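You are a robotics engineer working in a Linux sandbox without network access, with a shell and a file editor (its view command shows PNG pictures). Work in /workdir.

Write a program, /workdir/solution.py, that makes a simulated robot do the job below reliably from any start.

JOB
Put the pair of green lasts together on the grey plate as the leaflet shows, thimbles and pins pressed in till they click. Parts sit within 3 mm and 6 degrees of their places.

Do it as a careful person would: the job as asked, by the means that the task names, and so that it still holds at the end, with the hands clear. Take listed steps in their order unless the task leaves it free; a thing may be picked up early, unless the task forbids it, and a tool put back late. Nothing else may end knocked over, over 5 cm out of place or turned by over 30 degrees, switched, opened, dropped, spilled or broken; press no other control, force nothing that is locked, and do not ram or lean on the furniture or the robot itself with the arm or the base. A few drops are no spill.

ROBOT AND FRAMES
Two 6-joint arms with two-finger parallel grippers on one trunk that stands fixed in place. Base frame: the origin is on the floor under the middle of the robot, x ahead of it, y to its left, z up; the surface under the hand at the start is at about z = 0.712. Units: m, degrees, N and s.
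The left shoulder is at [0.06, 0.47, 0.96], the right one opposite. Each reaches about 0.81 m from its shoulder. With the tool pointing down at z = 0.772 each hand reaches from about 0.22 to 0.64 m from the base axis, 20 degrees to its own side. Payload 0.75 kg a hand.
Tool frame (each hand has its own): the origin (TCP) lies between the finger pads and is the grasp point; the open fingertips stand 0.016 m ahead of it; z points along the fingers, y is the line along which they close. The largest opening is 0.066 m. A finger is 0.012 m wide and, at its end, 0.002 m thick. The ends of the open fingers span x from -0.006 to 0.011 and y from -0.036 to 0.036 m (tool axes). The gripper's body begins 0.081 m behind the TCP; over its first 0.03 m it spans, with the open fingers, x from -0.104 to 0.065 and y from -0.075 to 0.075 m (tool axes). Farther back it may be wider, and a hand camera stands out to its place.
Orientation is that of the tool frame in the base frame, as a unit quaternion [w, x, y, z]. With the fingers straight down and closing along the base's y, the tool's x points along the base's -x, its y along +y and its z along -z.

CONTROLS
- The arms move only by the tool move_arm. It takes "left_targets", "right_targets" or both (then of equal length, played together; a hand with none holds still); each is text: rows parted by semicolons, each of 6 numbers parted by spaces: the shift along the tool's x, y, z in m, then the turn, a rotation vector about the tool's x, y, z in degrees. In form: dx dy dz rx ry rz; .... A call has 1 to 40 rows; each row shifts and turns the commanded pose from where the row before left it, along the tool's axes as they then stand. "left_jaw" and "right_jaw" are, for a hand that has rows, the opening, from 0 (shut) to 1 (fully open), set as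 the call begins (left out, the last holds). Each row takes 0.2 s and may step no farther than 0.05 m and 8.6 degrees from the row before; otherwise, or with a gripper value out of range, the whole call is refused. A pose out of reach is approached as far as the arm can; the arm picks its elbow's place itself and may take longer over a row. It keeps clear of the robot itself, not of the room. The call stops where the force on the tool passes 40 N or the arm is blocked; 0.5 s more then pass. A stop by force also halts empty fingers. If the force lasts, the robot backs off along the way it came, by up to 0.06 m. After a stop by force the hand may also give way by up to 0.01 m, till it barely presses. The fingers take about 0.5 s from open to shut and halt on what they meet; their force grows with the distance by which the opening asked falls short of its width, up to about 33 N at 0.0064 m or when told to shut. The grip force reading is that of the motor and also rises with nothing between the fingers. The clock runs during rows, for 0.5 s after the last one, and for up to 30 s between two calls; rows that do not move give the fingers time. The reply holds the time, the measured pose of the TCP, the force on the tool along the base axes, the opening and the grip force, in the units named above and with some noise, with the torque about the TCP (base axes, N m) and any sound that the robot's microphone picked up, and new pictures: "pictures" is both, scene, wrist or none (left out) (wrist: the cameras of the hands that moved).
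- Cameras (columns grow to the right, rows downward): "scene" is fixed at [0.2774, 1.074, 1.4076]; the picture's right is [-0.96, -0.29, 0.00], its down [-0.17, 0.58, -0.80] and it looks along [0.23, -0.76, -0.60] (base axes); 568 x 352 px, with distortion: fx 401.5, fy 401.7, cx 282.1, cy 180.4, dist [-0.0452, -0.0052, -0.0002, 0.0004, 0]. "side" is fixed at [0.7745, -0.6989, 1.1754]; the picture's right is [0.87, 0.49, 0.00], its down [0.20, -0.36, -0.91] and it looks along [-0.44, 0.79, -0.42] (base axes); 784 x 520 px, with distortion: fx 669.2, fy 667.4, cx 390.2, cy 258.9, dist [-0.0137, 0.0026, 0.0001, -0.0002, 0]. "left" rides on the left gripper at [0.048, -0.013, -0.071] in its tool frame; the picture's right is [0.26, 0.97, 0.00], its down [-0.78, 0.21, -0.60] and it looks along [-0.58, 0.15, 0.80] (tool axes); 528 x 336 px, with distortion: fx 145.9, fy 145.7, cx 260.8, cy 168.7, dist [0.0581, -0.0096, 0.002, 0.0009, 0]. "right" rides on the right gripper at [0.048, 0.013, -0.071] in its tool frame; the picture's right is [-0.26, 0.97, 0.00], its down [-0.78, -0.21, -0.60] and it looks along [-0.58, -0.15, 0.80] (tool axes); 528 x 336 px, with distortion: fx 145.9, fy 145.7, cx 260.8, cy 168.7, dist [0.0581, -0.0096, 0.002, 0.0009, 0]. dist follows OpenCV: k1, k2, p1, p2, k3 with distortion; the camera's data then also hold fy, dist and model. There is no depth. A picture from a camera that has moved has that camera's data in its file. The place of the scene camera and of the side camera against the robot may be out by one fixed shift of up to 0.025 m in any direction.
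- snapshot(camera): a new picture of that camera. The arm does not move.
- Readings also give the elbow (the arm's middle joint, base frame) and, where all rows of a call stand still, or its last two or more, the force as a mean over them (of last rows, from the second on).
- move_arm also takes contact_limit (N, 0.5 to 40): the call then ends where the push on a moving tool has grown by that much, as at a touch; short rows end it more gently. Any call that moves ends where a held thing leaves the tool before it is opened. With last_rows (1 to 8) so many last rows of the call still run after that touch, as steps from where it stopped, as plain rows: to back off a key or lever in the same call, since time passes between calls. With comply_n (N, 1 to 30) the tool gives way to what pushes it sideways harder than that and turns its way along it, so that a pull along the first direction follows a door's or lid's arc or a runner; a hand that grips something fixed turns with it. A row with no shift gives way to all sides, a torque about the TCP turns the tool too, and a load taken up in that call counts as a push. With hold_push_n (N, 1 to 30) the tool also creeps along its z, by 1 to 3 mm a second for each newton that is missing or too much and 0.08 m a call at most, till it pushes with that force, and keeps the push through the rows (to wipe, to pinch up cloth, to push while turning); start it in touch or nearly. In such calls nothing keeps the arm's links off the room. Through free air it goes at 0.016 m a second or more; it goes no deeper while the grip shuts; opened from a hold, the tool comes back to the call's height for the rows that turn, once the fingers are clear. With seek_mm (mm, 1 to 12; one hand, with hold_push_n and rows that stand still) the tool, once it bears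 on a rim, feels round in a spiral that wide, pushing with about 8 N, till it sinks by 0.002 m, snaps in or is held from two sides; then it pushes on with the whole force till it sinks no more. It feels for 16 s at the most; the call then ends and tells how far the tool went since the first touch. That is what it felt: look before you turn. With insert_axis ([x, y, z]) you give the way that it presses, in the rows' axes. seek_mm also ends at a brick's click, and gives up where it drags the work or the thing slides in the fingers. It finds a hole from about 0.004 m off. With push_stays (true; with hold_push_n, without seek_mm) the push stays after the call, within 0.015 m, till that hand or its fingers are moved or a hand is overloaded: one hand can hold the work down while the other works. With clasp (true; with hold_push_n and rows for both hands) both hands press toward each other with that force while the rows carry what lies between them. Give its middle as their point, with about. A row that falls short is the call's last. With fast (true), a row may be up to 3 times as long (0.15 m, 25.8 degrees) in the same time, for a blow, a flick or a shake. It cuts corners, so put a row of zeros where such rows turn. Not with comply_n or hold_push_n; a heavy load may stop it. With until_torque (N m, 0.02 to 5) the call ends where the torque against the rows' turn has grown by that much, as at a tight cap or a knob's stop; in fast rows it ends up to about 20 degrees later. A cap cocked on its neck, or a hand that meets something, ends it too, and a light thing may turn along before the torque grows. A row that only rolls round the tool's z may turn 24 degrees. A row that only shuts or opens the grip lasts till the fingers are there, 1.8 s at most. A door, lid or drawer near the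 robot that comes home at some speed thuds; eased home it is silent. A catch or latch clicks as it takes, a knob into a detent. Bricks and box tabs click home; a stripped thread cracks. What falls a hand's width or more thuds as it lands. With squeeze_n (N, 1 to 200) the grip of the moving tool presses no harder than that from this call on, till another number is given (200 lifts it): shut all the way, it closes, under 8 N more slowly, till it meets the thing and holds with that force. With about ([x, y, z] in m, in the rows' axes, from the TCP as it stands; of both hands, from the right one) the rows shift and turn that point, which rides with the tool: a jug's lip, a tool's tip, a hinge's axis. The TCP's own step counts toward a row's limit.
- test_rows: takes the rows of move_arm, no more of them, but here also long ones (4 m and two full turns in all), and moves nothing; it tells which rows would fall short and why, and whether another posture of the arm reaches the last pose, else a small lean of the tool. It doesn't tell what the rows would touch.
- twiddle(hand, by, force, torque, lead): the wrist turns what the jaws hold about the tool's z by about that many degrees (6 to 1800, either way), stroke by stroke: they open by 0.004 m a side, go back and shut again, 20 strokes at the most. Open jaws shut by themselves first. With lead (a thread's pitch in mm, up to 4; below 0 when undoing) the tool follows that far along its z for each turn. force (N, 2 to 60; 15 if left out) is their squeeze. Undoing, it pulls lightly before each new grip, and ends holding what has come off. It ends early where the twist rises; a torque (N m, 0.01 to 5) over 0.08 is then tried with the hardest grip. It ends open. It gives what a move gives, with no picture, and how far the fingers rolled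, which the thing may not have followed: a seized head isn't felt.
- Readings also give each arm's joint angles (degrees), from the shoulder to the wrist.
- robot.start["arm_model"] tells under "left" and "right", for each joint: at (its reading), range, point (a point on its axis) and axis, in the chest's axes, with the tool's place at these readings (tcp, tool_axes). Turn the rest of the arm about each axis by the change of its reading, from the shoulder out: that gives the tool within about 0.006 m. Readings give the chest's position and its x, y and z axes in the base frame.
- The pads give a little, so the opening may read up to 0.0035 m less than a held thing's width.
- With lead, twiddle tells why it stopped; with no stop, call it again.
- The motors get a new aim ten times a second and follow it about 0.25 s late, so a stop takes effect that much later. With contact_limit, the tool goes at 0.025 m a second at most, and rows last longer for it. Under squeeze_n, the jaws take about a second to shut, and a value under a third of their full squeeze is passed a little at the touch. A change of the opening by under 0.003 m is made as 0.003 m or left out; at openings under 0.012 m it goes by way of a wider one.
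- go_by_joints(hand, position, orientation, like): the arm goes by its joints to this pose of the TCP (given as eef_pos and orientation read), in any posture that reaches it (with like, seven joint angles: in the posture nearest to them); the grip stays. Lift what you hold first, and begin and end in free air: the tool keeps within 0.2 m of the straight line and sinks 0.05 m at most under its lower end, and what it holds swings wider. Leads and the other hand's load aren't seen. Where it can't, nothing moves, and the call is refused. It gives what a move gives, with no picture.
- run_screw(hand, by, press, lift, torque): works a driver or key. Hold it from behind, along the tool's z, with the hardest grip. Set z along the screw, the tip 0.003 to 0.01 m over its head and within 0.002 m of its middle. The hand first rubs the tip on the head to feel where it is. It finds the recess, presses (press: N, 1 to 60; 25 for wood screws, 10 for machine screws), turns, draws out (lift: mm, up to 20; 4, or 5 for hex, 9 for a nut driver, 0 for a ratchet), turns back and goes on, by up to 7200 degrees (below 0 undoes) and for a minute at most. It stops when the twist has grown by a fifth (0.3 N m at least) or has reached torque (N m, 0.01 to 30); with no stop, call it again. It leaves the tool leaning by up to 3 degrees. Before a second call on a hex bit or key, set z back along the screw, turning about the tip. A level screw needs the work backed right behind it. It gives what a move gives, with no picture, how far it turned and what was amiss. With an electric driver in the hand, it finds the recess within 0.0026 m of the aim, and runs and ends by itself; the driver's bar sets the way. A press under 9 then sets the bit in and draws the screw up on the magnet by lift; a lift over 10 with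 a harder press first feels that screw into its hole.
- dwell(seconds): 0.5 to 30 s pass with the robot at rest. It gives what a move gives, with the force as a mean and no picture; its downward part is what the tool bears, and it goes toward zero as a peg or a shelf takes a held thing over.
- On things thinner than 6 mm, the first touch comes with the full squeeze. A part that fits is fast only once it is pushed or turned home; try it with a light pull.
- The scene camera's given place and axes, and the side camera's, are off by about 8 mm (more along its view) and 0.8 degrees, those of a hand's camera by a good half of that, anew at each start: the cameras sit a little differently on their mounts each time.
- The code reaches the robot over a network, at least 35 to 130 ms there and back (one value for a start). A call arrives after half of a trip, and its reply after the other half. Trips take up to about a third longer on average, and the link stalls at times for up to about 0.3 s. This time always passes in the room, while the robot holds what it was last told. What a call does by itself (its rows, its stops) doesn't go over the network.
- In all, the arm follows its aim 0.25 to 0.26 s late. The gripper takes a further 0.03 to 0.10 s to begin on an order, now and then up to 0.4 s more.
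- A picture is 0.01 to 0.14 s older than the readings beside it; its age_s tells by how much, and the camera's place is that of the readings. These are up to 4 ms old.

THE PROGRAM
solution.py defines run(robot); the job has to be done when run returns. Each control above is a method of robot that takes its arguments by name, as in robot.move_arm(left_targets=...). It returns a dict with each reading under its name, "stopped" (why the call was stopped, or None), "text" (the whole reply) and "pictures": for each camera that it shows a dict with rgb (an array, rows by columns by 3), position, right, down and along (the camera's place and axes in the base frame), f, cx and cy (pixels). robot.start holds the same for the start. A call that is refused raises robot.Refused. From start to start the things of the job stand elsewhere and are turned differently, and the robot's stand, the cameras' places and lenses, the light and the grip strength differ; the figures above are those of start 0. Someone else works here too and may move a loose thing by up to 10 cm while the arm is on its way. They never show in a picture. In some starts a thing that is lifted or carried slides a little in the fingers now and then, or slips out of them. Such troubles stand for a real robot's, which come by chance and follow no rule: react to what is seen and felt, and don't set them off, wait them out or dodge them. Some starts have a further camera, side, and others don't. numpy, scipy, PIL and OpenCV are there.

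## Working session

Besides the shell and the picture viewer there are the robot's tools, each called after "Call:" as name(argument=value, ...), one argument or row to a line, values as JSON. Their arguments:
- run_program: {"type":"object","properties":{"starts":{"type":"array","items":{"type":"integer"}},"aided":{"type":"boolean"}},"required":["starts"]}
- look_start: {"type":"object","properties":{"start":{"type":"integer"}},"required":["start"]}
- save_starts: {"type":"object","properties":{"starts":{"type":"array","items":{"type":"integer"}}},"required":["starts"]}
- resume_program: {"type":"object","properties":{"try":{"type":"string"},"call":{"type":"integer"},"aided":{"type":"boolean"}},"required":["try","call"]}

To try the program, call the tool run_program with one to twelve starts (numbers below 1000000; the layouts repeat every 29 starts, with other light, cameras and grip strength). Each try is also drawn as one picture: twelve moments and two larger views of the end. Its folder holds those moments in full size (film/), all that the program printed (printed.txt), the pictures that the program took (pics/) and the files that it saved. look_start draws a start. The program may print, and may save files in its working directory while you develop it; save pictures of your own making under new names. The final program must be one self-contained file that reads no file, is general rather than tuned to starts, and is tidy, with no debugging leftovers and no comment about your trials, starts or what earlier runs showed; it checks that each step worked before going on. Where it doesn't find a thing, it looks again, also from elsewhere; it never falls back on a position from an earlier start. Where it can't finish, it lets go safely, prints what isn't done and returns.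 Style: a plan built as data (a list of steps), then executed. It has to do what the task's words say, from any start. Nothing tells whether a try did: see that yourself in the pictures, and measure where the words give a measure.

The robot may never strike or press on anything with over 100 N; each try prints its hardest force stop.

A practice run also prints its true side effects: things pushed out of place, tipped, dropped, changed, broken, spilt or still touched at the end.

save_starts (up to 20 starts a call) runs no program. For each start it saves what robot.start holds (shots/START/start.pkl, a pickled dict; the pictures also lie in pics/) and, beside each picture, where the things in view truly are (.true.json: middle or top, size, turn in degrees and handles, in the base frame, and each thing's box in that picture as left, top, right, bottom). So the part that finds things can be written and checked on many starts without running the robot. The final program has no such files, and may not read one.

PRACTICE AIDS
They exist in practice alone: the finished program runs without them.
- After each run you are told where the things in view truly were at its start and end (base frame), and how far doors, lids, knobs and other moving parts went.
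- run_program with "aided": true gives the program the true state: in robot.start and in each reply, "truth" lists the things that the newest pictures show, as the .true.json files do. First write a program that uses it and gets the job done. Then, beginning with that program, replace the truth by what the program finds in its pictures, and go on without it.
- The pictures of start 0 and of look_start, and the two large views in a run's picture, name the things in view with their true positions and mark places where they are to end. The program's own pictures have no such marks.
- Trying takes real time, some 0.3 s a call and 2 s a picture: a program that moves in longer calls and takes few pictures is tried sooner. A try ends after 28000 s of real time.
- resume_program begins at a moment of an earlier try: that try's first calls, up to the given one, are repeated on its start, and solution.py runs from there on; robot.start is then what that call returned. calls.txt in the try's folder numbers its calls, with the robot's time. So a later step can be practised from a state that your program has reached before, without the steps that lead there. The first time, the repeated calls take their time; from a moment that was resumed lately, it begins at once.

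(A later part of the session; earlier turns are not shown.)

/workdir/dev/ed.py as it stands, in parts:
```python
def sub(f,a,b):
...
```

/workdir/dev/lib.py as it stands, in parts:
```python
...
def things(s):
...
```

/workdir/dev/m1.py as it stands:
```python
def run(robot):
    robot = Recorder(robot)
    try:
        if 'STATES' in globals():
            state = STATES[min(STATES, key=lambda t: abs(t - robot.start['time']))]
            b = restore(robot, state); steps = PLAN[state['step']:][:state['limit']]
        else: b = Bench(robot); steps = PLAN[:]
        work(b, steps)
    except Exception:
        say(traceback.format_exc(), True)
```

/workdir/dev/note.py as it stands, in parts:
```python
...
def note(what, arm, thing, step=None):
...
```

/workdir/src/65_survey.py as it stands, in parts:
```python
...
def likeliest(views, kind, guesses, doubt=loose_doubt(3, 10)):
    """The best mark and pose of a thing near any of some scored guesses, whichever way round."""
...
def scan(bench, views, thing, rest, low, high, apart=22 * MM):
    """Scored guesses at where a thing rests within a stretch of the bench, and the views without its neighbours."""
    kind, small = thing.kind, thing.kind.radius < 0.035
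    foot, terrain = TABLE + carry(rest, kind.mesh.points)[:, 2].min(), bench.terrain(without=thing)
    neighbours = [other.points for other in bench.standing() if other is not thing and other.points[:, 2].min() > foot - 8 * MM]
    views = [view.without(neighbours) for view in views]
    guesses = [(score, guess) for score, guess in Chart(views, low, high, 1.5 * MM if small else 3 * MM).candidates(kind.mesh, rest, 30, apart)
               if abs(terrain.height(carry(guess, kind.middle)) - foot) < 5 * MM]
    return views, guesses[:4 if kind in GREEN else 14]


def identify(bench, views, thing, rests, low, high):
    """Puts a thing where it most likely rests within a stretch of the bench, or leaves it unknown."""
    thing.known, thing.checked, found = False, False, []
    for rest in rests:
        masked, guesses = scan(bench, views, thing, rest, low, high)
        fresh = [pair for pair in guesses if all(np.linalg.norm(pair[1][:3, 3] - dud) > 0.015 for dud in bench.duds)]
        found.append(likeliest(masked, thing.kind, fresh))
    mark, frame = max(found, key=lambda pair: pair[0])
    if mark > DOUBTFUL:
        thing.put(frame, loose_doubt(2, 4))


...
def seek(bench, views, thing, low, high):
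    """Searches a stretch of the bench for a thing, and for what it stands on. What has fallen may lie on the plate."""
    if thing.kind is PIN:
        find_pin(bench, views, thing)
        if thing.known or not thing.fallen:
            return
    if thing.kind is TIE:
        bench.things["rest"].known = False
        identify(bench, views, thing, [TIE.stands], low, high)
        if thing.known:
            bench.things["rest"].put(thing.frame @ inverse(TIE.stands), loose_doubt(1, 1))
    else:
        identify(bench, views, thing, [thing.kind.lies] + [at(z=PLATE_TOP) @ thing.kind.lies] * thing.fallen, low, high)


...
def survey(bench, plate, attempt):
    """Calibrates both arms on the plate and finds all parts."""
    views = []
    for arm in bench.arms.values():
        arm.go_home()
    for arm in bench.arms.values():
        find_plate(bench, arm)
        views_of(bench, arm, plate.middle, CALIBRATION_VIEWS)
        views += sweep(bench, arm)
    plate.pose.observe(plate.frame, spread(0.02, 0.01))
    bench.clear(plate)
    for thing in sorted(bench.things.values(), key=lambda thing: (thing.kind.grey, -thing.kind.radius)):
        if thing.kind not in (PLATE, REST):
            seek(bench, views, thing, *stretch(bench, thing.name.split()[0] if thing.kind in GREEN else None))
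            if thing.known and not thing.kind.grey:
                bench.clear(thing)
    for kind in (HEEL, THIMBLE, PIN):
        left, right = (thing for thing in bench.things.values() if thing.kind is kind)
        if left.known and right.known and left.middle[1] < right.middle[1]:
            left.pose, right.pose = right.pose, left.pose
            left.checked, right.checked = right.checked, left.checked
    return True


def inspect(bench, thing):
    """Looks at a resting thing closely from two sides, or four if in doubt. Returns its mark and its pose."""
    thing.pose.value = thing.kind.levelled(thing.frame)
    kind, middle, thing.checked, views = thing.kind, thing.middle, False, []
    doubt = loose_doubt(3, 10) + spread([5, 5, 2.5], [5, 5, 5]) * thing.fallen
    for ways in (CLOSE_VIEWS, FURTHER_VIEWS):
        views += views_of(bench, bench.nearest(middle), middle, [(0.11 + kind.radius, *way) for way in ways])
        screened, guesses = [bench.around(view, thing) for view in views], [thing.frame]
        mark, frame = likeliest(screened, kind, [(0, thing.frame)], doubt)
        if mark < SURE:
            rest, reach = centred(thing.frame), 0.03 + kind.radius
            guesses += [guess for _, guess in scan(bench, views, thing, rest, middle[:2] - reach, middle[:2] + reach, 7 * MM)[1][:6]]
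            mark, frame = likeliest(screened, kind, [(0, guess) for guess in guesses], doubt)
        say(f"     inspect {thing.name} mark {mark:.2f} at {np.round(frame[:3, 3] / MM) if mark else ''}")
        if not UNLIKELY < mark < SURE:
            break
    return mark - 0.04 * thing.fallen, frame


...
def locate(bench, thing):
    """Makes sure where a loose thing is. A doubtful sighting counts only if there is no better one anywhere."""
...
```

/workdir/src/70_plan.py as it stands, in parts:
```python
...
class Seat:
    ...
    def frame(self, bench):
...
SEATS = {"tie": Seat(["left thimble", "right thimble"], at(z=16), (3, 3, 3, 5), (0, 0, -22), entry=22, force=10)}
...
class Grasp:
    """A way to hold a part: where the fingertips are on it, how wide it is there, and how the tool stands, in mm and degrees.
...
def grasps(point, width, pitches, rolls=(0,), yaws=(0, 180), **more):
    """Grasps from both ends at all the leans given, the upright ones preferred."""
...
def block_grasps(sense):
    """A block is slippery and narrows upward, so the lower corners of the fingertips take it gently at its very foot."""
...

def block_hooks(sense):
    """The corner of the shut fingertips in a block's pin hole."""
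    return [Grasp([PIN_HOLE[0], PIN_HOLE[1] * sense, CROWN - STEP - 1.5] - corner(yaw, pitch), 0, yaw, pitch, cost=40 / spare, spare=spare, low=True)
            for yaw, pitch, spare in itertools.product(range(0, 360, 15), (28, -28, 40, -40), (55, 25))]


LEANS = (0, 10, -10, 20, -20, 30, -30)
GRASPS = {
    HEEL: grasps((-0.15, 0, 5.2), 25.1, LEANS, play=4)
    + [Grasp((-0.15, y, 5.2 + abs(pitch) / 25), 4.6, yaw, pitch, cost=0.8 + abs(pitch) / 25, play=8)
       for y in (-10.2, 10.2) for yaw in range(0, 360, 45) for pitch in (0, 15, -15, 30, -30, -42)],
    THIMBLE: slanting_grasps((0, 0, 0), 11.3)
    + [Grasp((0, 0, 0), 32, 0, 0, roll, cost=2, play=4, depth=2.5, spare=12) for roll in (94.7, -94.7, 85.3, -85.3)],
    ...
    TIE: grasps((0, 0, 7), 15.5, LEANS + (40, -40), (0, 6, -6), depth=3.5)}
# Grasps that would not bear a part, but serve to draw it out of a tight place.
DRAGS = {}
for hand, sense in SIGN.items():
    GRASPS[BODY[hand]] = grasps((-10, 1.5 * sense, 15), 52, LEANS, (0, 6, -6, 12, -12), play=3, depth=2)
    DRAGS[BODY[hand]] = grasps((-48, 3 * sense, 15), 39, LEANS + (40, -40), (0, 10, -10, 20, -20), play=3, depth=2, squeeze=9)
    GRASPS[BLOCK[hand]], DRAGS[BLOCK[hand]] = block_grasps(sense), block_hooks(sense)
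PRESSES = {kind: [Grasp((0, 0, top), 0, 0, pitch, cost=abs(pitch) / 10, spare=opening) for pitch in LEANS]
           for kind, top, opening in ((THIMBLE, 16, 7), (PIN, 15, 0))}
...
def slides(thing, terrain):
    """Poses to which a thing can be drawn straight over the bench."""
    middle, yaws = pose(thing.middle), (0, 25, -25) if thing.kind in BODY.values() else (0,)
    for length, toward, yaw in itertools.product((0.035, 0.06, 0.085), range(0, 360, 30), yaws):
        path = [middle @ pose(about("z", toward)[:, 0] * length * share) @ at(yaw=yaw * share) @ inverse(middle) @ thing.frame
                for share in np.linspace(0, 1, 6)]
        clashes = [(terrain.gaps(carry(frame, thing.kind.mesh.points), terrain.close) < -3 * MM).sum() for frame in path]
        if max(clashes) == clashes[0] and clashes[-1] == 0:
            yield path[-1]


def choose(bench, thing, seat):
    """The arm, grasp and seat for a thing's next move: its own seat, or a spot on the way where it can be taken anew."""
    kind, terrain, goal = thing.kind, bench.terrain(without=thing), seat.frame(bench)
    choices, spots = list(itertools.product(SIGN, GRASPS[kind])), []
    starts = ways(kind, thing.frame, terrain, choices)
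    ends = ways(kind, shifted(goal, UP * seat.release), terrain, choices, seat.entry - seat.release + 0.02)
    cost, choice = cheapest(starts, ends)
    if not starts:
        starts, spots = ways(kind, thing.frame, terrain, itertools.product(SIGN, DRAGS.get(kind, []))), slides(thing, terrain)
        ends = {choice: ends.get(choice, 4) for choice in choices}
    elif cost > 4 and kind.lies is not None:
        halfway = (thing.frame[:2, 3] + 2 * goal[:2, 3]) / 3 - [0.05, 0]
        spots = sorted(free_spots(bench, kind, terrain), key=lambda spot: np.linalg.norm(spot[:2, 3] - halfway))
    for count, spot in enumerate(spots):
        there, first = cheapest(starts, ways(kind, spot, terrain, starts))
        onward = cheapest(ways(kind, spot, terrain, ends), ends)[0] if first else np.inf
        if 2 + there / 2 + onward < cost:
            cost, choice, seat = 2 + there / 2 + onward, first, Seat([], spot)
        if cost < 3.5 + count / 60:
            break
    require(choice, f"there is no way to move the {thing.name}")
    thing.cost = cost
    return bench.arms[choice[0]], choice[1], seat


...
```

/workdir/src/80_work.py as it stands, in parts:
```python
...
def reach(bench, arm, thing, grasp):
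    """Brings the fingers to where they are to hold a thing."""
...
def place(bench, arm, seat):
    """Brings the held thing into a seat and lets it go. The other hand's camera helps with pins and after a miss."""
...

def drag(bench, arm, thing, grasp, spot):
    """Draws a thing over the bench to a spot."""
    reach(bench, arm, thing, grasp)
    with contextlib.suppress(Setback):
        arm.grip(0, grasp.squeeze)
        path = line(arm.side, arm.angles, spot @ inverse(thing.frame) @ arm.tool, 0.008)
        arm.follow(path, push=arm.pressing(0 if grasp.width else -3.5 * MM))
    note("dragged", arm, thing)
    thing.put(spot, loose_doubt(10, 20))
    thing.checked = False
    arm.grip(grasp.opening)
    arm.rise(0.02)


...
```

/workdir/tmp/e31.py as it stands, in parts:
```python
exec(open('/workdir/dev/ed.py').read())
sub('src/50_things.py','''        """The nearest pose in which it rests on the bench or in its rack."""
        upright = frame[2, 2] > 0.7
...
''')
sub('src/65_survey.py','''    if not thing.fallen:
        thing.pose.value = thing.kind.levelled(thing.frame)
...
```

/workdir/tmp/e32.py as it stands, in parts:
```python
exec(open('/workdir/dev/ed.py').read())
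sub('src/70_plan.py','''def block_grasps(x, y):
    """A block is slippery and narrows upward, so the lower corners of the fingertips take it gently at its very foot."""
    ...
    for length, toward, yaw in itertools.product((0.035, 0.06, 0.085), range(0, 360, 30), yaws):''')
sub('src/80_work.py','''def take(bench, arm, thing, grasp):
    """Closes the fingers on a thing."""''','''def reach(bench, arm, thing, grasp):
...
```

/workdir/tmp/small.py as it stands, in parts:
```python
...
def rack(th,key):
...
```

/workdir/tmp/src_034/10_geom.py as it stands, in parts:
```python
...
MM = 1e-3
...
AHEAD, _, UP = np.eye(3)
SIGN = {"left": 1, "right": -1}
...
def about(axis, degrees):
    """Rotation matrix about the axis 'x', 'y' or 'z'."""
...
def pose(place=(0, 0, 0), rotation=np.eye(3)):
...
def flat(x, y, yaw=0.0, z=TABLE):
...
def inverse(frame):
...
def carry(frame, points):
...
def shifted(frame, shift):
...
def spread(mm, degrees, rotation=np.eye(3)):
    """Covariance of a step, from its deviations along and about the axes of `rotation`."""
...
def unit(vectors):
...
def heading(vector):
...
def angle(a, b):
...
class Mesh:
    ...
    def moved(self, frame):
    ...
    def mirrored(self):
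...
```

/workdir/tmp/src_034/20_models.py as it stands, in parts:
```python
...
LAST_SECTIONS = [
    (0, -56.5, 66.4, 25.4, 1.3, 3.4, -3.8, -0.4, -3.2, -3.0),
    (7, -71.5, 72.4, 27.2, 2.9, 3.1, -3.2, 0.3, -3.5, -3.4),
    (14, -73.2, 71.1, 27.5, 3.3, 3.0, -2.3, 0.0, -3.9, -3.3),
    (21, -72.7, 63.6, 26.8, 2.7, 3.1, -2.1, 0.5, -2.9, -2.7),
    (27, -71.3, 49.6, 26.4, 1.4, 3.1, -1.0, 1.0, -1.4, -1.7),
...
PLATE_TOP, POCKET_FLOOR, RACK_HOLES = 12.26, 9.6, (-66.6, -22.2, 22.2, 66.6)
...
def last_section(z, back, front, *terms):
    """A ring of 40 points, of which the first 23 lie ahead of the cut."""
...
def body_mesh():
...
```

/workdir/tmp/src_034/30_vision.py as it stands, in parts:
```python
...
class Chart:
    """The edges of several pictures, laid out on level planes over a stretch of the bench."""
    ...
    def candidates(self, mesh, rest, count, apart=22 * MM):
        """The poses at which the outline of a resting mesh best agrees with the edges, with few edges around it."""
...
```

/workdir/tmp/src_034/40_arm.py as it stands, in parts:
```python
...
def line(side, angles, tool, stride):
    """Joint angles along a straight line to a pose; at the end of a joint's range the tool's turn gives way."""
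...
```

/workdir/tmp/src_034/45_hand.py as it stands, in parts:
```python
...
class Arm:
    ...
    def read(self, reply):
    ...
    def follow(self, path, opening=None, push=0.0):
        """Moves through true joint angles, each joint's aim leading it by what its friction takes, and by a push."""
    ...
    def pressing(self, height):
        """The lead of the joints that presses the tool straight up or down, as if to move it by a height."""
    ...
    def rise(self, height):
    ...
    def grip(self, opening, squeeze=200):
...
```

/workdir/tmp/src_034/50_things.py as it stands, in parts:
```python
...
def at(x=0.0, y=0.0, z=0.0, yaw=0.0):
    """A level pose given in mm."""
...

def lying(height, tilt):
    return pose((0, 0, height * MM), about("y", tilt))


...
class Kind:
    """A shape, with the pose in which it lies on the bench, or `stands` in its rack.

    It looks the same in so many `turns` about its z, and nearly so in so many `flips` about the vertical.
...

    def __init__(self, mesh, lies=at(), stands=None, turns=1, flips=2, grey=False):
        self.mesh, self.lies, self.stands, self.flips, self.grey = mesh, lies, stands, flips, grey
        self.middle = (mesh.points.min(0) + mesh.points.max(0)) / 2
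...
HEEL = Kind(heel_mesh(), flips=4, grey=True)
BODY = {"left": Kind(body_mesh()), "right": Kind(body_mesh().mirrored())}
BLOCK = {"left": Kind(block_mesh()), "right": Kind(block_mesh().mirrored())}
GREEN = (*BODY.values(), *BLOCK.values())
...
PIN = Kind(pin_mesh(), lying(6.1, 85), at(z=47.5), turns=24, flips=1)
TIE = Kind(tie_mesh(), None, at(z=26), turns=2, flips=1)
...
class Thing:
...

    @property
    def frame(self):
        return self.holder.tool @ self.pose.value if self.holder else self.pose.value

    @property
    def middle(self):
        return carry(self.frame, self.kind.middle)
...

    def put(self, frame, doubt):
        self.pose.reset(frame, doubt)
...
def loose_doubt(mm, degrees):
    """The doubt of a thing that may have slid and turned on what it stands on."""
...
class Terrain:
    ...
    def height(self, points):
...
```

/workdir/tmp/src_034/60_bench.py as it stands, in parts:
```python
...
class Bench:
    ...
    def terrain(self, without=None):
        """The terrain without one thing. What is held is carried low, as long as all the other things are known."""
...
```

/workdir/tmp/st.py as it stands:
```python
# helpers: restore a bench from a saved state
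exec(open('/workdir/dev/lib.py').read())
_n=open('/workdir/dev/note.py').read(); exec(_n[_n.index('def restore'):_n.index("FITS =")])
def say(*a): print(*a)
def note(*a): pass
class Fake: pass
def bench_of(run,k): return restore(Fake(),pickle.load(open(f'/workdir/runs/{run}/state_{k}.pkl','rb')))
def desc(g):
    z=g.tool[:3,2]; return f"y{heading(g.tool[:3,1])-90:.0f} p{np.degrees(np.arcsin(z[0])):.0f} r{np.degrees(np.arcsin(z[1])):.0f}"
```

```bash
cd /workdir; cat > tmp/q7.py <<'E'
exec(open('/workdir/tmp/st.py').read())
from scipy.spatial import ConvexHull
from scipy.optimize import minimize
for name,kind in (('body',BODY['left']),('block',BLOCK['left']),('heel',HEEL),('tie',TIE)):
    m=kind.mesh; P=m.points
    if name=='body':
        rings=np.array([last_section(*s) for s in LAST_SECTIONS]); zs=np.arange(0.25,63,0.5); tot=np.zeros(3); A=0
        for z in zs:
            r=np.array([[np.interp(z,rings[:,0,2],rings[:,i,k]) for k in (0,1)] for i in range(40)])
            if z>32.5: r=np.r_[r[22:],r[:1]]
            M=cv2.moments(r.astype(np.float32)); tot+=[M['m10'],M['m01'],M['m00']*z]; A+=M['m00']
        com=tot/A*MM; print('vol',A*.5/1e3)
    else:
        h=ConvexHull(P); o=P.mean(0); t=P[h.simplices]-o; v=abs(np.linalg.det(t)); com=o+(v[:,None]*t.sum(1)/4).sum(0)/v.sum()
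    print(name,com/MM)
    N=unit(np.random.default_rng(0).standard_normal((40000,3))); H=((P-com)@N.T).max(0)
    tree=KDTree(N)
    for i in np.argsort(H):
        if H[i]<=H[tree.query_ball_point(N[i],0.2)].min():
            n=N[i]; print('  down',n,'tilt',round(angle(-n,UP)),'h',round(H[i]/MM,1),'origin z',round((P@n).max()/MM,1), 'roll',round(np.degrees(np.arctan2(-n[1],-n[2])),1),'pitch',round(np.degrees(np.arcsin(n[0])),1))
E
python3 tmp/q7.py; cat src/10_geom.py | sed -n 1,75p
```

```text
vol 220.45797598396737
body [-7.82  1.38 21.05]
  down [ 0. -0. -1.] tilt 0 h 21.2 origin z 0.1 roll 0.2 pitch 0.1
  down [-0.12 -0.99 -0.06] tilt 87 h 25.4 origin z 23.8 roll 86.6 pitch -6.9
  down [-0.08  0.99  0.07] tilt 94 h 25.9 origin z 29.4 roll -93.9 pitch -4.7
  down [-0.02  0.96  0.28] tilt 106 h 26.0 origin z 33.3 roll -106.0 pitch -1.0
  down [0.44 0.03 0.9 ] tilt 154 h 31.5 origin z 46.9 roll -177.8 pitch 26.4
block [-1.57  1.13 11.74]
  down [ 0. -0. -1.] tilt 0 h 11.8 origin z 0.1 roll 0.2 pitch 0.1
  down [0.23 0.84 0.49] tilt 119 h 17.1 origin z 23.4 roll -120.4 pitch 13.2
  down [ 0.18 -0.87  0.46] tilt 117 h 17.2 origin z 21.3 roll 117.9 pitch 10.6
  down [0.01 0.   1.  ] tilt 180 h 19.0 origin z 30.7 roll -179.9 pitch 0.5
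  down [-1.   -0.   -0.02] tilt 89 h 21.4 origin z 22.8 roll 4.2 pitch -89.1
heel [1.18 0.   4.45]
  down [ 0. -0. -1.] tilt 0 h 4.5 origin z 0.1 roll 0.2 pitch 0.1
  down [0.6 0.  0.8] tilt 143 h 7.0 origin z 11.3 roll -179.8 pitch 36.7
  down [-0.6  -0.01  0.8 ] tilt 143 h 8.6 origin z 11.5 roll 179.5 pitch -37.0
tie [-0.   -0.   -0.51]
  down [-0.   -0.97 -0.23] tilt 77 h 7.5 origin z 7.6 roll 76.7 pitch -0.0
  down [-0.    0.97 -0.25] tilt 76 h 7.5 origin z 7.6 roll -75.5 pitch -0.1
  down [0.   0.02 1.  ] tilt 179 h 14.7 origin z 14.2 roll -178.7 pitch 0.1
import cv2
import numpy as np
from scipy.spatial import KDTree

MM = 1e-3
DEG = np.pi / 180
TABLE = 0.712
AHEAD, _, UP = np.eye(3)
SIGN = {"left": 1, "right": -1}


# ---------------------------------------------------------------- poses

def turn(vector):
    """Rotation matrix of a rotation vector in radians."""
    return cv2.Rodrigues(np.array(vector, float))[0]


def about(axis, degrees):
    """Rotation matrix about the axis 'x', 'y' or 'z'."""
    return turn(np.eye(3)["xyz".index(axis)] * degrees * DEG)


def turn_vector(rotation):
    """Rotation vector of a rotation matrix, in radians."""
    skew = (rotation - rotation.T)[[2, 0, 1], [1, 2, 0]] / 2
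    sine, cosine = np.linalg.norm(skew), (np.trace(rotation) - 1) / 2
    if cosine < -0.99:
        return cv2.Rodrigues(np.array(rotation))[0].ravel()
    return skew * (np.arctan2(sine, cosine) / sine if sine > 1e-12 else 1.0)


def pose(place=(0, 0, 0), rotation=np.eye(3)):
    out = np.eye(4)
    out[:3, :3], out[:3, 3] = rotation, place
    return out


def flat(x, y, yaw=0.0, z=TABLE):
    return pose((x, y, z), about("z", yaw))


def inverse(frame):
    return pose(-frame[:3, 3] @ frame[:3, :3], frame[:3, :3].T)


def carry(frame, points):
    return np.asarray(points) @ frame[:3, :3].T + frame[:3, 3]


def shifted(frame, shift):
    return pose(frame[:3, 3] + shift, frame[:3, :3])


def nudged(frame, step):
    """The frame shifted by step[:3] and turned about its own origin by step[3:]."""
    return pose(frame[:3, 3] + step[:3], turn(step[3:]) @ frame[:3, :3])


def step_to(start, end):
    """The step that nudges one frame into another."""
    return np.r_[end[:3, 3] - start[:3, 3], turn_vector(end[:3, :3] @ start[:3, :3].T)]


def lever(arm):
    """Maps a small step about one point to the same motion about a point `arm` away."""
    out = np.eye(6)
    out[:3, 3:] = np.cross(np.eye(3), arm).T
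    return out


def spread(mm, degrees, rotation=np.eye(3)):
    """Covariance of a step, from its deviations along and about the axes of `rotation`."""
    root = np.kron(np.eye(2), rotation) * np.r_[np.ones(3) * mm * MM, np.ones(3) * degrees * DEG]
    return root @ root.T
```

```bash
cd /workdir; python3 - <<'E'
exec(open('/workdir/dev/ed.py').read())
sub('src/50_things.py', '''def lying(height, tilt):
    return pose((0, 0, height * MM), about("y", tilt))
''', '''def lying(height, pitch, roll=0):
    return pose((0, 0, height * MM), about("y", pitch) @ about("x", roll))
''')
sub('src/50_things.py', '''    """A shape, with the pose in which it lies on the bench, or `stands` in its rack.
''', '''    """A shape, with the pose in which it `lies` on the bench, `stands` in its rack, or `topples` to in a fall.
''')
sub('src/50_things.py', '''stands=None, turns=1, flips=2, grey=False):
        self.mesh, self.lies, self.stands, self.flips, self.grey = mesh, lies, stands, flips, grey''', '''stands=None, topples=(), turns=1, flips=2, grey=False):
        self.mesh, self.lies, self.stands, self.topples, self.flips, self.grey = mesh, lies, stands, topples, flips, grey''')
sub('src/50_things.py', '''BODY = {"left": Kind(body_mesh()), "right": Kind(body_mesh().mirrored())}''',
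'''BODY = {"left": Kind(body_mesh(), topples=[lying(31.5, -3, -100), lying(27, -4, 96)]),
        "right": Kind(body_mesh().mirrored(), topples=[lying(31.5, -3, 100), lying(27, -4, -96)])}''')
sub('src/50_things.py', '''    def put(self, frame, doubt):''', '''    @property
    def leeway(self):
        """How far it may be from a guessed resting pose."""
        return loose_doubt(3, 10) + spread([5, 5, 2.5], 5) * self.fallen

    def put(self, frame, doubt):''')
sub('src/65_survey.py', '''    guesses = [(score, guess) for score, guess in Chart(views, low, high, 1.5 * MM if small else 3 * MM).candidates(kind.mesh, rest, 30, apart)
               if abs(terrain.height(carry(guess, kind.middle)) - foot) < 5 * MM]
    return views, guesses[:4 if kind in GREEN else 14]''', '''    guesses = Chart(views, low, high, 1.5 * MM if small else 3 * MM).candidates(kind.mesh, rest, 100, apart)
    guesses = [(score, guess) for score, guess in guesses if abs(terrain.height(carry(guess, kind.middle)) - foot) < 5 * MM]
    return views, guesses[:4 if kind in GREEN else 30 + 4 * len(bench.duds)]''')
sub('src/65_survey.py', "likeliest(masked, thing.kind, fresh))", "likeliest(masked, thing.kind, fresh, thing.leeway))")
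sub('src/65_survey.py', '''    else:
        identify(bench, views, thing, [thing.kind.lies] + [at(z=PLATE_TOP) @ thing.kind.lies] * thing.fallen, low, high)''',
'''    elif thing.fallen:
        rests = [at(z=height) @ rest for height in (0, PLATE_TOP) for rest in (thing.kind.lies, *thing.kind.topples)]
        identify(bench, views, thing, rests, low, high)
    else:
        identify(bench, views, thing, [thing.kind.lies], low, high)''')
sub('src/65_survey.py', '''    kind, middle, thing.checked, views = thing.kind, thing.middle, False, []
    doubt = loose_doubt(3, 10) + spread([5, 5, 2.5], [5, 5, 5]) * thing.fallen
''', '''    kind, middle, doubt, thing.checked, views = thing.kind, thing.middle, thing.leeway, False, []
''')
sub('src/70_plan.py', '''    GRASPS[BODY[hand]] = grasps((-10, 1.5 * sense, 15), 52, LEANS, (0, 6, -6, 12, -12), play=3, depth=2)
''', '''    GRASPS[BODY[hand]] = grasps((-10, 1.5 * sense, 15), 52, LEANS, (0, 6, -6, 12, -12), play=3, depth=2) + crown_grasps(sense)
''')
sub('src/70_plan.py', '''def block_hooks(sense):''', '''def crown_grasps(sense):
    """Grasps by which a body that lies on its side can be set up again."""
    return [Grasp((-43.5, 1.3 * sense, 52), 42, yaw, pitch, cost=7 + abs(pitch) / 50, play=4, depth=5, spare=16, squeeze=20)
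            for yaw, pitch in itertools.product((90, 270), (42, -42, 50, -50, 60, -60))]


def block_hooks(sense):''')
E
cat dev/mks.py; cat > tmp/q8.py <<'E'
exec(open('/workdir/tmp/st.py').read())
b=bench_of('034_start124',5); th=b.things['left body']; S=SEATS['left body']
for k,rest in enumerate(th.kind.topples):
  print(carry(rest,th.kind.mesh.points)[:,2].min())
  for yaw in (0,45,90,135,180,225,270,315):
    f=flat(0,0,yaw)@rest; f[:2,3]+=np.array([.41,.228])-carry(f,th.kind.middle)[:2]
    th.pose.value=f; t=time.time()
    try: arm,g,seat=choose(b,th,S); print(k,yaw,g in GRASPS[th.kind],arm.side,g.width,(th.frame@g.tool)[:3,2],seat is S,seat.local[:3,3],round(heading(seat.local[:,0])),round(th.cost,1), round(time.time()-t))
    except Setback as e: print(k,yaw,e, round(time.time()-t))
E
python3 tmp/q8.py
```

```text
# mks.py RUN:K:LIMIT ... : writes dev/state.py with several states, chosen by the robot's time
import sys,pickle,base64,zlib
S={}
for arg in sys.argv[1:]:
    run,name,limit=arg.split(':'); st=pickle.load(open(f'/workdir/runs/{run}/state_{name}.pkl','rb'))
    st['step']=int(name); st['limit']=int(limit); st['start']=dict(st['start']); st['start']['pictures']={k:{a:b for a,b in p.items() if a!='rgb'} for k,p in st['start']['pictures'].items()}
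    S[max(a['reply']['time'] for a in st['arms'].values())]=st; print(run,'call',st['n'])
open('/workdir/dev/state.py','w').write('import base64,zlib\nSTATES=pickle.loads(zlib.decompress(base64.b64decode(%r)))\n'%base64.b64encode(zlib.compress(pickle.dumps(S))))
2.6300496690154218e-05
0 0 True left 0.042 [ 0.04 -0.64 -0.76] False [0.41 0.23 0.71] -30 7.6 1
0 45 there is no way to move the left body 0
0 90 True left 0.042 [ 0.64  0.04 -0.76] False [0.41 0.23 0.71] -30 7.1 1
0 135 True left 0.042 [ 0.43  0.48 -0.76] False [0.41 0.23 0.71] -30 6.6 1
0 180 True left 0.042 [-0.04  0.64 -0.76] False [0.39 0.23 0.71] -30 7.1 1
0 225 there is no way to move the left body 0
0 270 True left 0.042 [-0.64 -0.04 -0.76] False [0.39 0.23 0.71] -30 8.6 1
0 315 there is no way to move the left body 0
-0.0007043026642403784
1 0 True left 0.042 [ 0.06  0.59 -0.81] False [0.44 0.23 0.71] 120 7.0 1
1 45 True left 0.042 [-0.38  0.46 -0.81] False [0.44 0.23 0.71] 120 7.0 1
1 90 there is no way to move the left body 0
1 135 True left 0.042 [-0.46 -0.38 -0.81] False [0.39 0.23 0.71] 120 8.6 1
1 180 True left 0.042 [-0.06 -0.59 -0.81] False [0.44 0.23 0.71] 120 8.0 1
1 225 True left 0.042 [ 0.38 -0.46 -0.81] False [0.44 0.23 0.71] 120 7.7 1
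1 270 True left 0.042 [ 0.59 -0.06 -0.81] False [0.44 0.23 0.71] 120 7.1 1
1 315 True left 0.042 [ 0.46  0.38 -0.81] False [0.44 0.23 0.71] 120 6.7 1
```

```bash
cd /workdir; sed -i 's/(42, -42, 50, -50, 60, -60))\]/(42, -42, 50, -50, 60, -60, -68, -75))]/' src/70_plan.py; python3 tmp/q8.py | grep -c "no way"; python3 dev/mks.py 034_start124:5:1; python3 dev/build.py dev/rec.py dev/note.py dev/state.py dev/m1.py
```

```text
1
034_start124 call 240
2187 lines
```

Call:
resume_program(
  try="034_start124",
  call=240,
  aided=true,
)

```text
start 124: the program ran to its end; ended at 768 s after 131 calls; force stops 0; side effects: none; picture: runs/035_start124/film.png
truly, at the start (base frame, m): heel plate middle [0.388, 0.295, 0.718], turned 147.0 degrees; left last body middle [0.41, 0.216, 0.744], turned -2.0 degrees; left instep block middle [0.29, 0.231, 0.727], turned 99.0 degrees; heel plate middle [0.314, -0.336, 0.718], turned 55.0 degrees; right last body middle [0.38, -0.106, 0.743], turned 9.0 degrees; right instep block middle [0.453, -0.29, 0.727], turned -148.0 degrees; pair tie middle [0.403, 0.364, 0.734], turned 2.0 degrees; steel thimble middle [0.337, -0.268, 0.719], turned -113.0 degrees; brass pin middle [0.412, -0.212, 0.745], turned -88.0 degrees; steel thimble middle [0.27, -0.175, 0.719], turned 85.0 degrees; brass pin middle [0.456, -0.21, 0.745], turned -88.0 degrees; tie rest middle [0.403, 0.364, 0.723], turned 2.0 degrees; heel strap middle [0.306, 0.454, 0.765], turned to 0.0 degrees (shut 0.0, open 150.0); right shoe last middle [0.635, 0.231, 0.749], turned 3.0 degrees; right shoe last middle [0.357, 0.453, 0.748], turned -2.0 degrees; pairing plate middle [0.404, 0.07, 0.727], turned -90.0 degrees
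truly, at the end (base frame, m): heel plate middle [0.353, 0.113, 0.728], turned 0.0 degrees; left last body middle [0.404, 0.112, 0.756], turned 0.0 degrees; left instep block middle [0.29, 0.231, 0.727], turned 99.0 degrees; heel plate middle [0.353, 0.028, 0.728], turned -1.0 degrees; right last body middle [0.38, -0.106, 0.743], turned 9.0 degrees; right instep block middle [0.453, -0.29, 0.727], turned -148.0 degrees; pair tie middle [0.403, 0.364, 0.734], turned 2.0 degrees; steel thimble middle [0.337, -0.268, 0.719], turned -113.0 degrees; brass pin middle [0.412, -0.212, 0.745], turned -88.0 degrees; steel thimble middle [0.27, -0.175, 0.719], turned 85.0 degrees; brass pin middle [0.456, -0.21, 0.745], turned -88.0 degrees; heel strap middle [0.306, 0.455, 0.765], turned to 0.0 degrees (shut 0.0, open 150.0); right shoe last middle [0.357, 0.454, 0.748], turned -3.0 degrees; heel strap middle [0.306, 0.535, 0.765], turned to 0.0 degrees (shut 0.0, open 150.0); right lasted sandal middle [0.357, 0.452, 0.747], turned -3.0 degrees; tie rest middle [0.403, 0.364, 0.723], turned 2.0 degrees
truly, parts that move: heel strap turns from 0 (shut) to 150 (open) degrees: 0 at the start, 0 to 0 on the way, 0 at the end; heel strap turns from 0 (shut) to 150 (open) degrees: 0 at the start, 0 to 0 on the way, 0 at the end; heel strap turns from 0 (shut) to 150 (open) degrees: 0 at the start, 0 to 0 on the way, 0 at the end; heel strap turns from 0 (shut) to 150 (open) degrees: 0 at the start, 0 to 0 on the way, 0 at the end
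To fit the left body: the left arm was stopped: stopped in row 11 (left hand): the held thing left the tool; the commanded pose is now the measured one
```

```bash
cd /workdir; cut -c1-190 runs/035_start124/notes.txt
```

```text
     inspect left body mark 0.73 at [416. 211. 712.]
 245 == left body cost 0.3 seat l op 66.0 F [-6  3  0]  T [410 216 744] y-2 t0 est [415.2 211.4 743.6] y-3 t0
 256 at grasp       l op 66.0 F [-4  2  3] d -0.3 -0.3 0.6 | -0.0 0.2 -0.2  T [410 216 744] y-2 t0 est [415.4 211.5 743.5] y-3 t0
 261 lifted         l op 52.1 F [ 5 -4 -6] d 1.1 0.5 -0.6 | -0.0 0.4 0.1  T [409 218 761] y-2 t0 est [414.3 213.9 761. ] y-3 t0
 262 ** heard None stopped stopped in row 11 (left hand): the held thing left the tool; the commanded pose is now the measured one
!!!! the left arm was stopped: stopped in row 11 (left hand): the held thing left the tool; the commanded pose is now the measured one
     inspect left body mark 0.40 at [324.  67. 724.]
     inspect left body mark 0.70 at [418. 199. 742.]
 279 == left body cost 7.3 relay l op 65.7 F [-7  4  0]  T [411 235 736] y2 t102 est [417.4 230.3 735.5] y1 t101
 290 at grasp       l op 57.8 F [-2  0  3] d 0.3 0.3 0.4 | -0.2 0.2 0.1  T [411 235 736] y2 t102 est [417.1 229.6 735.7] y1 t103
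 295 lifted         l op 39.9 F [ 4 -2 -7] d 0.2 -0.5 -1.0 | 0.1 -0.6 -0.8  T [412 238 757] y3 t103 est [417.5 232.  756.6] y2 t103
 303 hover [1]      l op 39.9 F [-5  5  1] d 0.5 0.2 -0.1 | 0.2 -0.2 -0.1  T [380 290 748] y2 t1 est [387.  285.  747.7] y0 t0
 310 down           l op 39.9 F [ 0 -1  7] d -0.2 0.3 0.1 | -0.2 -0.2 0.1  T [381 290 744] y1 t0 est [387.8 284.6 743.5] y-0 t0
     inspect left body mark 0.71 at [388. 284. 712.]
 317 == left body cost 0.4 seat l op 65.7 F [-5  3 -1]  T [381 290 744] y1 t0 est [387.8 285.  743.3] y1 t0
 329 at grasp       l op 65.7 F [-5  3  1] d 2.1 0.2 0.7 | -0.3 -0.3 0.2  T [381 290 744] y1 t0 est [387.2 285.1 743.4] y0 t0
 334 lifted         l op 51.2 F [ 5 -3 -6] d -2.8 0.6 -0.7 | 0.0 -0.4 -0.2  T [381 291 763] y1 t0 est [387.1 286.  763. ] y-0 t1
 342 hover [1]      l op 51.2 F [ 2 -2  0] d -0.0 -0.3 -0.2 | 0.1 -0.2 -0.2  T [404 112 770] y0 t0 est [408.1 107.5 770.9] y-1 t0
 360 down           l op 51.2 F [-7  7  8] d -0.6 0.3 -0.5 | 0.1 0.1 -0.3  T [404 112 756] y0 t0 est [408.5 107.  756.4] y-1 t0
 368 measured [1 1 1] l op 66.0 F [-7  7 -1] d -0.4 -0.6 -0.9 | 0.2 -0.4 -0.3  T [404 112 756] y0 t0 est [408.6 107.8 756.7] y-0 t0
saved 6 368
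```

```bash
cd /workdir; cat tmp/pl.py; grep -l dragged runs/0[23]*/notes.txt | tr '\n' ' '; grep -h -B3 dragged runs/0[23]*/notes.txt | grep "== .* body" | cut -c1-140
```

```text
exec(open('/workdir/dev/lib.py').read())
class Fake:
    def __init__(s): s.start=pickle.load(open('/workdir/shots/0/start.pkl','rb'))
def setup(s):
    b=Bench(Fake()); T=things(s); g=lambda n:sorted([t for t in T if t['name']==n],key=lambda t:-t['centre'][1])
    for a in b.arms.values(): a.joints=joints_for(a.side,a.home); a.parked=True
    def put(name,t,dyaw=0):
        th=b.things[name]; f=flat(0,0,t['yaw']+dyaw)@(th.kind.lies if th.kind.stands is None else th.kind.stands); m=carry(f,th.kind.middle); th.put(shifted(f,np.r_[np.array(t['centre'][:2])-m[:2],0]),spread(1,1)); b.clear(th)
    put('plate',g('pairing plate')[0],90); put('tie',g('pair tie')[0]); b.things['rest'].put(b.things['tie'].frame@inverse(TIE.stands),spread(1,1))
    P=g('brass pin'); c=np.mean([p['centre'] for p in P],0); put('rack',dict(centre=c,yaw=heading(np.array(P[0]['centre'])-P[1]['centre'])))
    for k,side in enumerate(SIGN):
        put(side+' body',g(side+' last body')[0]); put(side+' block',g(side+' instep block')[0]); put(side+' heel plate',g('heel plate')[k]); put(side+' thimble',g('steel thimble')[k],180*(s//29%2)); put(side+' pin',P[k])
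    return b
def helper(b,arm,g,th,seat):
    tool=stance(arm.side,th.kind,shifted(seat.frame(b),UP*seat.release),g.tool,g.hand,b.terrain(without=th),seat.entry-seat.release+0.02)[1]
    arm.joints=joints_for(arm.side,shifted(tool,UP*(seat.entry-seat.release+0.006)),0); arm.opening=g.width; out=[]
    if arm.joints is None: arm.joints=joints_for(arm.side,arm.home); return '?'
    b.drive=lambda h,t,o:out.append(t); known=th.known; th.known=False
    target=carry(seat.frame(b),seat.tip)+UP*(seat.entry+0.011); t0=time.time(); b.assist(arm,target); th.known=known
    y=arm.tool[:3,1]; arm.joints=joints_for(arm.side,arm.home)
    if not out: return 'NONE'
    z=out[0][:3,2]; return f'{np.linalg.norm(carry(out[0],b.other(arm).mount.value[:3,3])-target)*100:.0f}/{angle(z,-UP):.0f}/{abs(z@y):.1f}'
if __name__=='__main__':
  for s in map(int,sys.argv[1:]):
    try: b=setup(s)
    except Exception as e: print(s,'no data',e); continue
    o=[]; H=[]; t0=time.time()
    for name in [f'{h} {n}' for n in('heel plate','body','thimble','block','pin') for h in SIGN]+['tie']:
        th=b.things[name]; w=''
        try:
          for leg in range(3):
            arm,g,seat=choose(b,th,SEATS[name]); w+='DRAG'*(g not in GRASPS[th.kind]); w+=f'{arm.side[0].upper()}{th.cost:.1f}'; th.put(seat.frame(b),spread(1,1))
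            if seat is SEATS[name]: break
            w+='>'
          h=helper(b,arm,g,th,seat)
          if th.kind is PIN and h in('NONE','?'): H.append(name[0]+name.split()[-1][:2]+':'+h)
          for touches in TUCKS*(th.kind is HEEL)+([PRESSES[th.kind]] if th.kind in PRESSES else []):
            try: a,t,_=choose_touch(b,th,th.frame,touches); w+=f' touch{angle(t.tool[:3,2],-UP):.0f}'*bool(angle(t.tool[:3,2],-UP)>15)
            except Setback: w+=' FAILtouch'
        except Setback:
          ter=b.terrain(without=th); ch=list(itertools.product(SIGN,GRASPS[th.kind])); S=SEATS[name]
          st=ways(th.kind,th.frame,ter,ch); en=ways(th.kind,shifted(S.frame(b),UP*S.release),ter,ch)
          w+=f'FAIL(at {th.middle[:2]} yaw {heading(th.frame[:,2 if th.kind is THIMBLE else 0]):.0f} starts {len(st)} ends {len(en)})'; th.put(SEATS[name].frame(b),spread(1,1))
        if 'F' in w or '>' in w or 't' in w or getattr(th,'cost',0)>3.5: o.append(name[0]+name.split()[-1][:2]+' '+w)
    print(s,f'{time.time()-t0:.0f}s',' '.join(o),'|',' '.join(H),flush=True)
runs/033_start106/notes.txt runs/034_start118/notes.txt 
```

```bash
cd /workdir; sed -i "s/w+='DRAG'\*(g not in GRASPS\[th.kind\]);/w+='DRAG'*(g not in GRASPS[th.kind])+'CROWN'*(g.cost>6.9);/" tmp/pl.py; seq 0 28 | OMP_NUM_THREADS=1 xargs -P2 -n5 python3 tmp/pl.py 2>&1 | sort -n | cut -c1-220
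```

```text
0 10s lth R4.0>L0.6 | 
1 no data list index out of range
2 10s rpl R4.0 rbo R4.4 rbl R3.5>L1.3 | 
3 10s lth R3.6 | 
4 13s lth R4.5>R0.7 | 
5 13s rth R4.0>R0.5 | 
6 9s  | 
7 8s  | 
8 9s  | 
9 8s rth R3.6>R0.4 | 
10 12s rth R3.8>R0.6 | 
11 13s rth R4.7>R0.5 | 
12 12s rbl R3.9>L0.9 | 
13 10s  | 
14 17s rth R4.1>R0.6 | 
15 10s rth R3.7>R0.6 rbl R3.4>L0.8 | 
16 9s  | 
17 no data list index out of range
18 10s  | 
19 13s lpl L0.7 FAILtouch rpl R4.4>R0.7 FAILtouch lth R4.0>R0.6 rbl DRAGR3.3>R0.6 | 
20 12s lth R4.0>L0.6 | 
21 15s rth R3.9 | 
22 16s lth R4.1>R0.5 rbl R5.1>R0.4 | 
23 12s  | 
24 10s  | 
25 12s rbl R3.6 | 
26 13s lpl L4.6>R1.3 lbo L4.0>R1.5 lbl L4.3>R2.0 tti L4.2 | 
27 11s  | 
28 10s  | 
```

```bash
cd /workdir; python3 - <<'E'
exec(open('/workdir/dev/ed.py').read())
sub('src/70_plan.py', '''    """Grasps by which a body that lies on its side can be set up again."""
    return [Grasp((-43.5, 1.3 * sense, 52), 42, yaw, pitch, cost=7 + abs(pitch) / 50, play=4, depth=5, spare=16, squeeze=20)
            for yaw, pitch in itertools.product((90, 270), (42, -42, 50, -50, 60, -60, -68, -75))]''', '''    """Grasps by which a body can be lifted out of a tight place, or set up again if it lies on its side."""
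    return [Grasp((-43.5, 1.3 * sense, 52), 42, yaw, pitch, cost=7 + abs(pitch) / 50, play=4, depth=5, spare=16, squeeze=20)
            for yaw, pitch in itertools.product((90, 270), (0, 20, -20, 42, -42, 50, -50, 60, -60, -68, -75))]''')
sub('src/70_plan.py', '''# Grasps that would not bear a part, but serve to draw it out of a tight place.
DRAGS = {}
''', '')
sub('src/70_plan.py', '''    DRAGS[BODY[hand]] = grasps((-48, 3 * sense, 15), 39, LEANS + (40, -40), (0, 10, -10, 20, -20), play=3, depth=2, squeeze=9)
    GRASPS[BLOCK[hand]], DRAGS[BLOCK[hand]] = block_grasps(sense), block_hooks(sense)
''', '''    GRASPS[BLOCK[hand]] = block_grasps(sense)
HOOKS = {BLOCK[hand]: block_hooks(sense) for hand, sense in SIGN.items()}
''')
sub('src/70_plan.py', "DRAGS.get(kind, [])", "HOOKS.get(kind, [])")
sub('src/70_plan.py', '''"""The corner of the shut fingertips in a block's pin hole."""''', '''"""The corner of the shut fingertips in a block's pin hole, by which it can be drawn out of a tight place."""''')
sub('src/70_plan.py', '''    middle, yaws = pose(thing.middle), (0, 25, -25) if thing.kind in BODY.values() else (0,)
    for length, toward, yaw in itertools.product((0.035, 0.06, 0.085), range(0, 360, 30), yaws):
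        path = [middle @ pose(about("z", toward)[:, 0] * length * share) @ at(yaw=yaw * share) @ inverse(middle) @ thing.frame
                for share in np.linspace(0, 1, 6)]
''', '''    for length, toward in itertools.product((0.035, 0.06, 0.085), range(0, 360, 30)):
        path = [shifted(thing.frame, about("z", toward) @ AHEAD * part) for part in np.linspace(0, length, 6)]
''')
sub('src/80_work.py', '''def drag(bench, arm, thing, grasp, spot):
    """Draws a thing over the bench to a spot."""
    reach(bench, arm, thing, grasp)
    with contextlib.suppress(Setback):
        arm.grip(0, grasp.squeeze)
        path = line(arm.side, arm.angles, spot @ inverse(thing.frame) @ arm.tool, 0.008)
        arm.follow(path, push=arm.pressing(0 if grasp.width else -3.5 * MM))
    note("dragged", arm, thing)
    thing.put(spot, loose_doubt(10, 20))
    thing.checked = False
    arm.grip(grasp.opening)
    arm.rise(0.02)
''', '''def drag(bench, arm, thing, hook, spot):
    """Draws a thing over the bench to a spot."""
    reach(bench, arm, thing, hook)
    with contextlib.suppress(Setback):
        arm.follow(line(arm.side, arm.angles, spot @ inverse(thing.frame) @ arm.tool, 0.008), push=arm.pressing(-3.5 * MM))
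    note("dragged", arm, thing)
    thing.put(spot, loose_doubt(10, 20))
    thing.checked = False
    arm.grip(hook.opening)
    arm.rise(0.02)
''')
sub('src/65_survey.py', '''            left.checked, right.checked = right.checked, left.checked
    return True
''', '''            left.checked, right.checked = right.checked, left.checked
    for thing in bench.things.values():
        if not thing.known and thing.kind in (TIE, PIN, *GREEN) and attempt < 2:
            locate(bench, thing)
    return True
''')
sub('src/65_survey.py', '"""Calibrates both arms on the plate and finds all parts."""', '"""Calibrates both arms on the plate and finds the parts; the tall ones must be known before any is moved."""')
E
python3 dev/lint.py; python3 dev/build.py dev/rec.py dev/note.py dev/m1.py; rm -rf tmp/src_036; cp -r src tmp/src_036; cat dev/rec.py; sed -n 1,95p src/30_vision.py; cat src/00_head.py
```

```text
unused ['_', 'opening', 'os', 'run', 'sys', 'time', 'top']
unread attribute trust
unread attribute share
unread attribute line
longest line 116311
2180 lines
import pickle, time, os, traceback, sys
np.set_printoptions(precision=2, suppress=True, linewidth=200)
class Recorder:
    def __init__(s, robot):
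        s.robot, s.start, s.Refused, s.log = robot, robot.start, robot.Refused, []
        s.f = open('log.pkl', 'wb'); pickle.dump(('start', {}, robot.start), s.f); s.n = 0; s.truth = robot.start.get('truth')
    def __getattr__(s, name):
        if name.startswith('__'): raise AttributeError(name)
        def call(**kw):
            r = getattr(s.robot, name)(**kw); s.n += 1; r['n'] = s.n
            pickle.dump((name, kw, r), s.f); s.f.flush(); s.truth = r.get('truth') or s.truth
            if r.get('heard') or r.get('stopped'): say(f"{s.n:4d} ** heard {r.get('heard')} stopped {r.get('stopped')}")
            return r
        return call


# ---------------------------------------------------------------- fitting meshes to pictures

class View:
    """A picture with the pose of its camera and a mask of the pixels that show the scene.

    Its `screens` are triangles that may hide what is looked for. Its `greenery` are those of green things,
    against which other green things have no outline.
    """

    def __init__(self, picture, camera, balance=1.0):
        self.rgb = (picture["rgb"] * balance).astype(np.float32)
        self.camera = camera
        self.focus = np.array([picture["f"], picture.get("fy", picture["f"])])
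        self.centre = np.array([picture["cx"], picture["cy"]])
        self.bend = picture.get("dist", [0] * 5)[:4]
        self.free = np.zeros(self.rgb.shape[:2], np.uint8)
        self.free[3:-3, 3:-3] = 1
        self.slopes, self.screens, self.greenery = {}, [], []

    def pixels(self, points):
        local = (points - self.camera[:3, 3]) @ self.camera[:3, :3]
        xy = np.clip(local[..., :2] / np.maximum(local[..., 2:], 1e-3), -3, 3)
        x, y = xy[..., 0], xy[..., 1]
        r = np.minimum(x * x + y * y, 5)
        k1, k2, p1, p2 = self.bend
        k = 1 + r * (k1 + k2 * r)
        bent = np.stack([x * k + 2 * p1 * x * y + p2 * (r + 2 * x * x), y * k + 2 * p2 * x * y + p1 * (r + 2 * y * y)], -1)
        return bent * self.focus + self.centre

    def sample(self, image, pixels, how=cv2.INTER_LINEAR):
        """Values of an image of this view's size at a two-dimensional array of pixels."""
        return cv2.remap(image, pixels.astype(np.float32), None, how)

    def shows(self, points):
        return self.sample(self.free, self.pixels(points)[None], cv2.INTER_NEAREST)[0] > 0

    def without(self, shapes):
        """A copy in which the given sets of points are masked out."""
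        view = copy.copy(self)
        view.free, view.slopes = self.free.copy(), {}
        for points in shapes:
            if carry(inverse(self.camera), points)[:, 2].min() > 0.01:
                cv2.fillConvexPoly(view.free, cv2.convexHull(self.pixels(points).round().astype(np.int32)), 0)
        return view

    def slope(self, cue, blur):
        if (cue, blur) not in self.slopes:
            self.slopes[cue, blur] = squashed_slope(self.rgb, cue, blur, 0.12) * self.free[..., None]
        return self.slopes[cue, blur]


def squashed_slope(rgb, cue, blur, faint):
    """Gradient of a cue, squashed so that all edges beyond a faint one count much alike."""
    smooth = cv2.GaussianBlur(rgb, (0, 0), blur)
    light = smooth.mean(2) + 25
    value = smooth @ CUE_COLOURS[cue] / light if cue > 1 else -np.log(light)
    slope = np.dstack([cv2.Sobel(value, -1, 1, 0), cv2.Sobel(value, -1, 0, 1)]) * (blur * 0.3)
    return slope / np.sqrt((slope ** 2).sum(2, keepdims=True) + faint ** 2)


def hidden(view, points, triangles):
    """Which points lie behind one of the triangles."""
    points, triangles = carry(inverse(view.camera), points), carry(inverse(view.camera), triangles)
    triangles = triangles[(triangles[..., 2] > 0.004).all(1)]
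    p, t = points[:, :2] / points[:, 2:], triangles[..., :2] / triangles[..., 2:]
    low, high = t.min(1), t.max(1)
    i, j = np.nonzero((p[:, :1] >= low[:, 0]) & (p[:, :1] <= high[:, 0]) & (p[:, 1:] >= low[:, 1]) & (p[:, 1:] <= high[:, 1]))
    d = t[j] - p[i, None]
    share = d[:, [1, 2, 0], 0] * d[:, [2, 0, 1], 1] - d[:, [1, 2, 0], 1] * d[:, [2, 0, 1], 0]
    share /= share.sum(1, keepdims=True) + 1e-18
    nearness = (share / triangles[j, :, 2]).sum(1)
    out = np.zeros(len(points), bool)
    out[i[(share >= 0).all(1) & (nearness * (points[i, 2] - 1.2 * MM) > 1)]] = True
    return out


class Outline:
    """Points along the visible edges of a mesh, with their outward directions in the picture."""

    def __init__(self, view, mesh, frame):
        eye = view.camera[:3, 3]
        facing = (mesh.normals * unit(carry(inverse(frame), eye) - mesh.middles)).sum(1) > np.where(mesh.solid, 0, 0.2)
        edges = mesh.edges[facing[mesh.edges[:, 2]] != facing[mesh.edges[:, 3]]]
        corners = carry(frame, mesh.points)
        ends = view.pixels(corners[edges[:, :2]])
        run = np.r_[0, np.cumsum(np.minimum(np.linalg.norm(ends[:, 1] - ends[:, 0], axis=1), 500) / 2.2)]
        at = np.arange(0.5, max(run[-1], 0.6))
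        edge = np.clip(np.searchsorted(run, at) - 1, 0, len(edges) - 1)
        share, edges = ((at - run[edge]) / (np.diff(run)[edge] + 1e-9))[:, None], edges[edge]
        a, b = corners[edges[:, 0]], corners[edges[:, 1]]
        points = a + (b - a) * share
        inward = carry(frame, mesh.middles[np.where(facing[edges[:, 2]], edges[:, 2], edges[:, 3])]) - points
        out = unit(np.cross(points - eye, b - a))
"""Assembles a pair of two-part shoe lasts on their pairing plate.

The hand cameras find every part by its outline. One filter keeps the poses of all parts and the
calibration of both arms, so that each part is brought to its seat as seen in the same picture.
The job itself is the list PLAN at the end.
"""
import contextlib
import copy
import itertools
```

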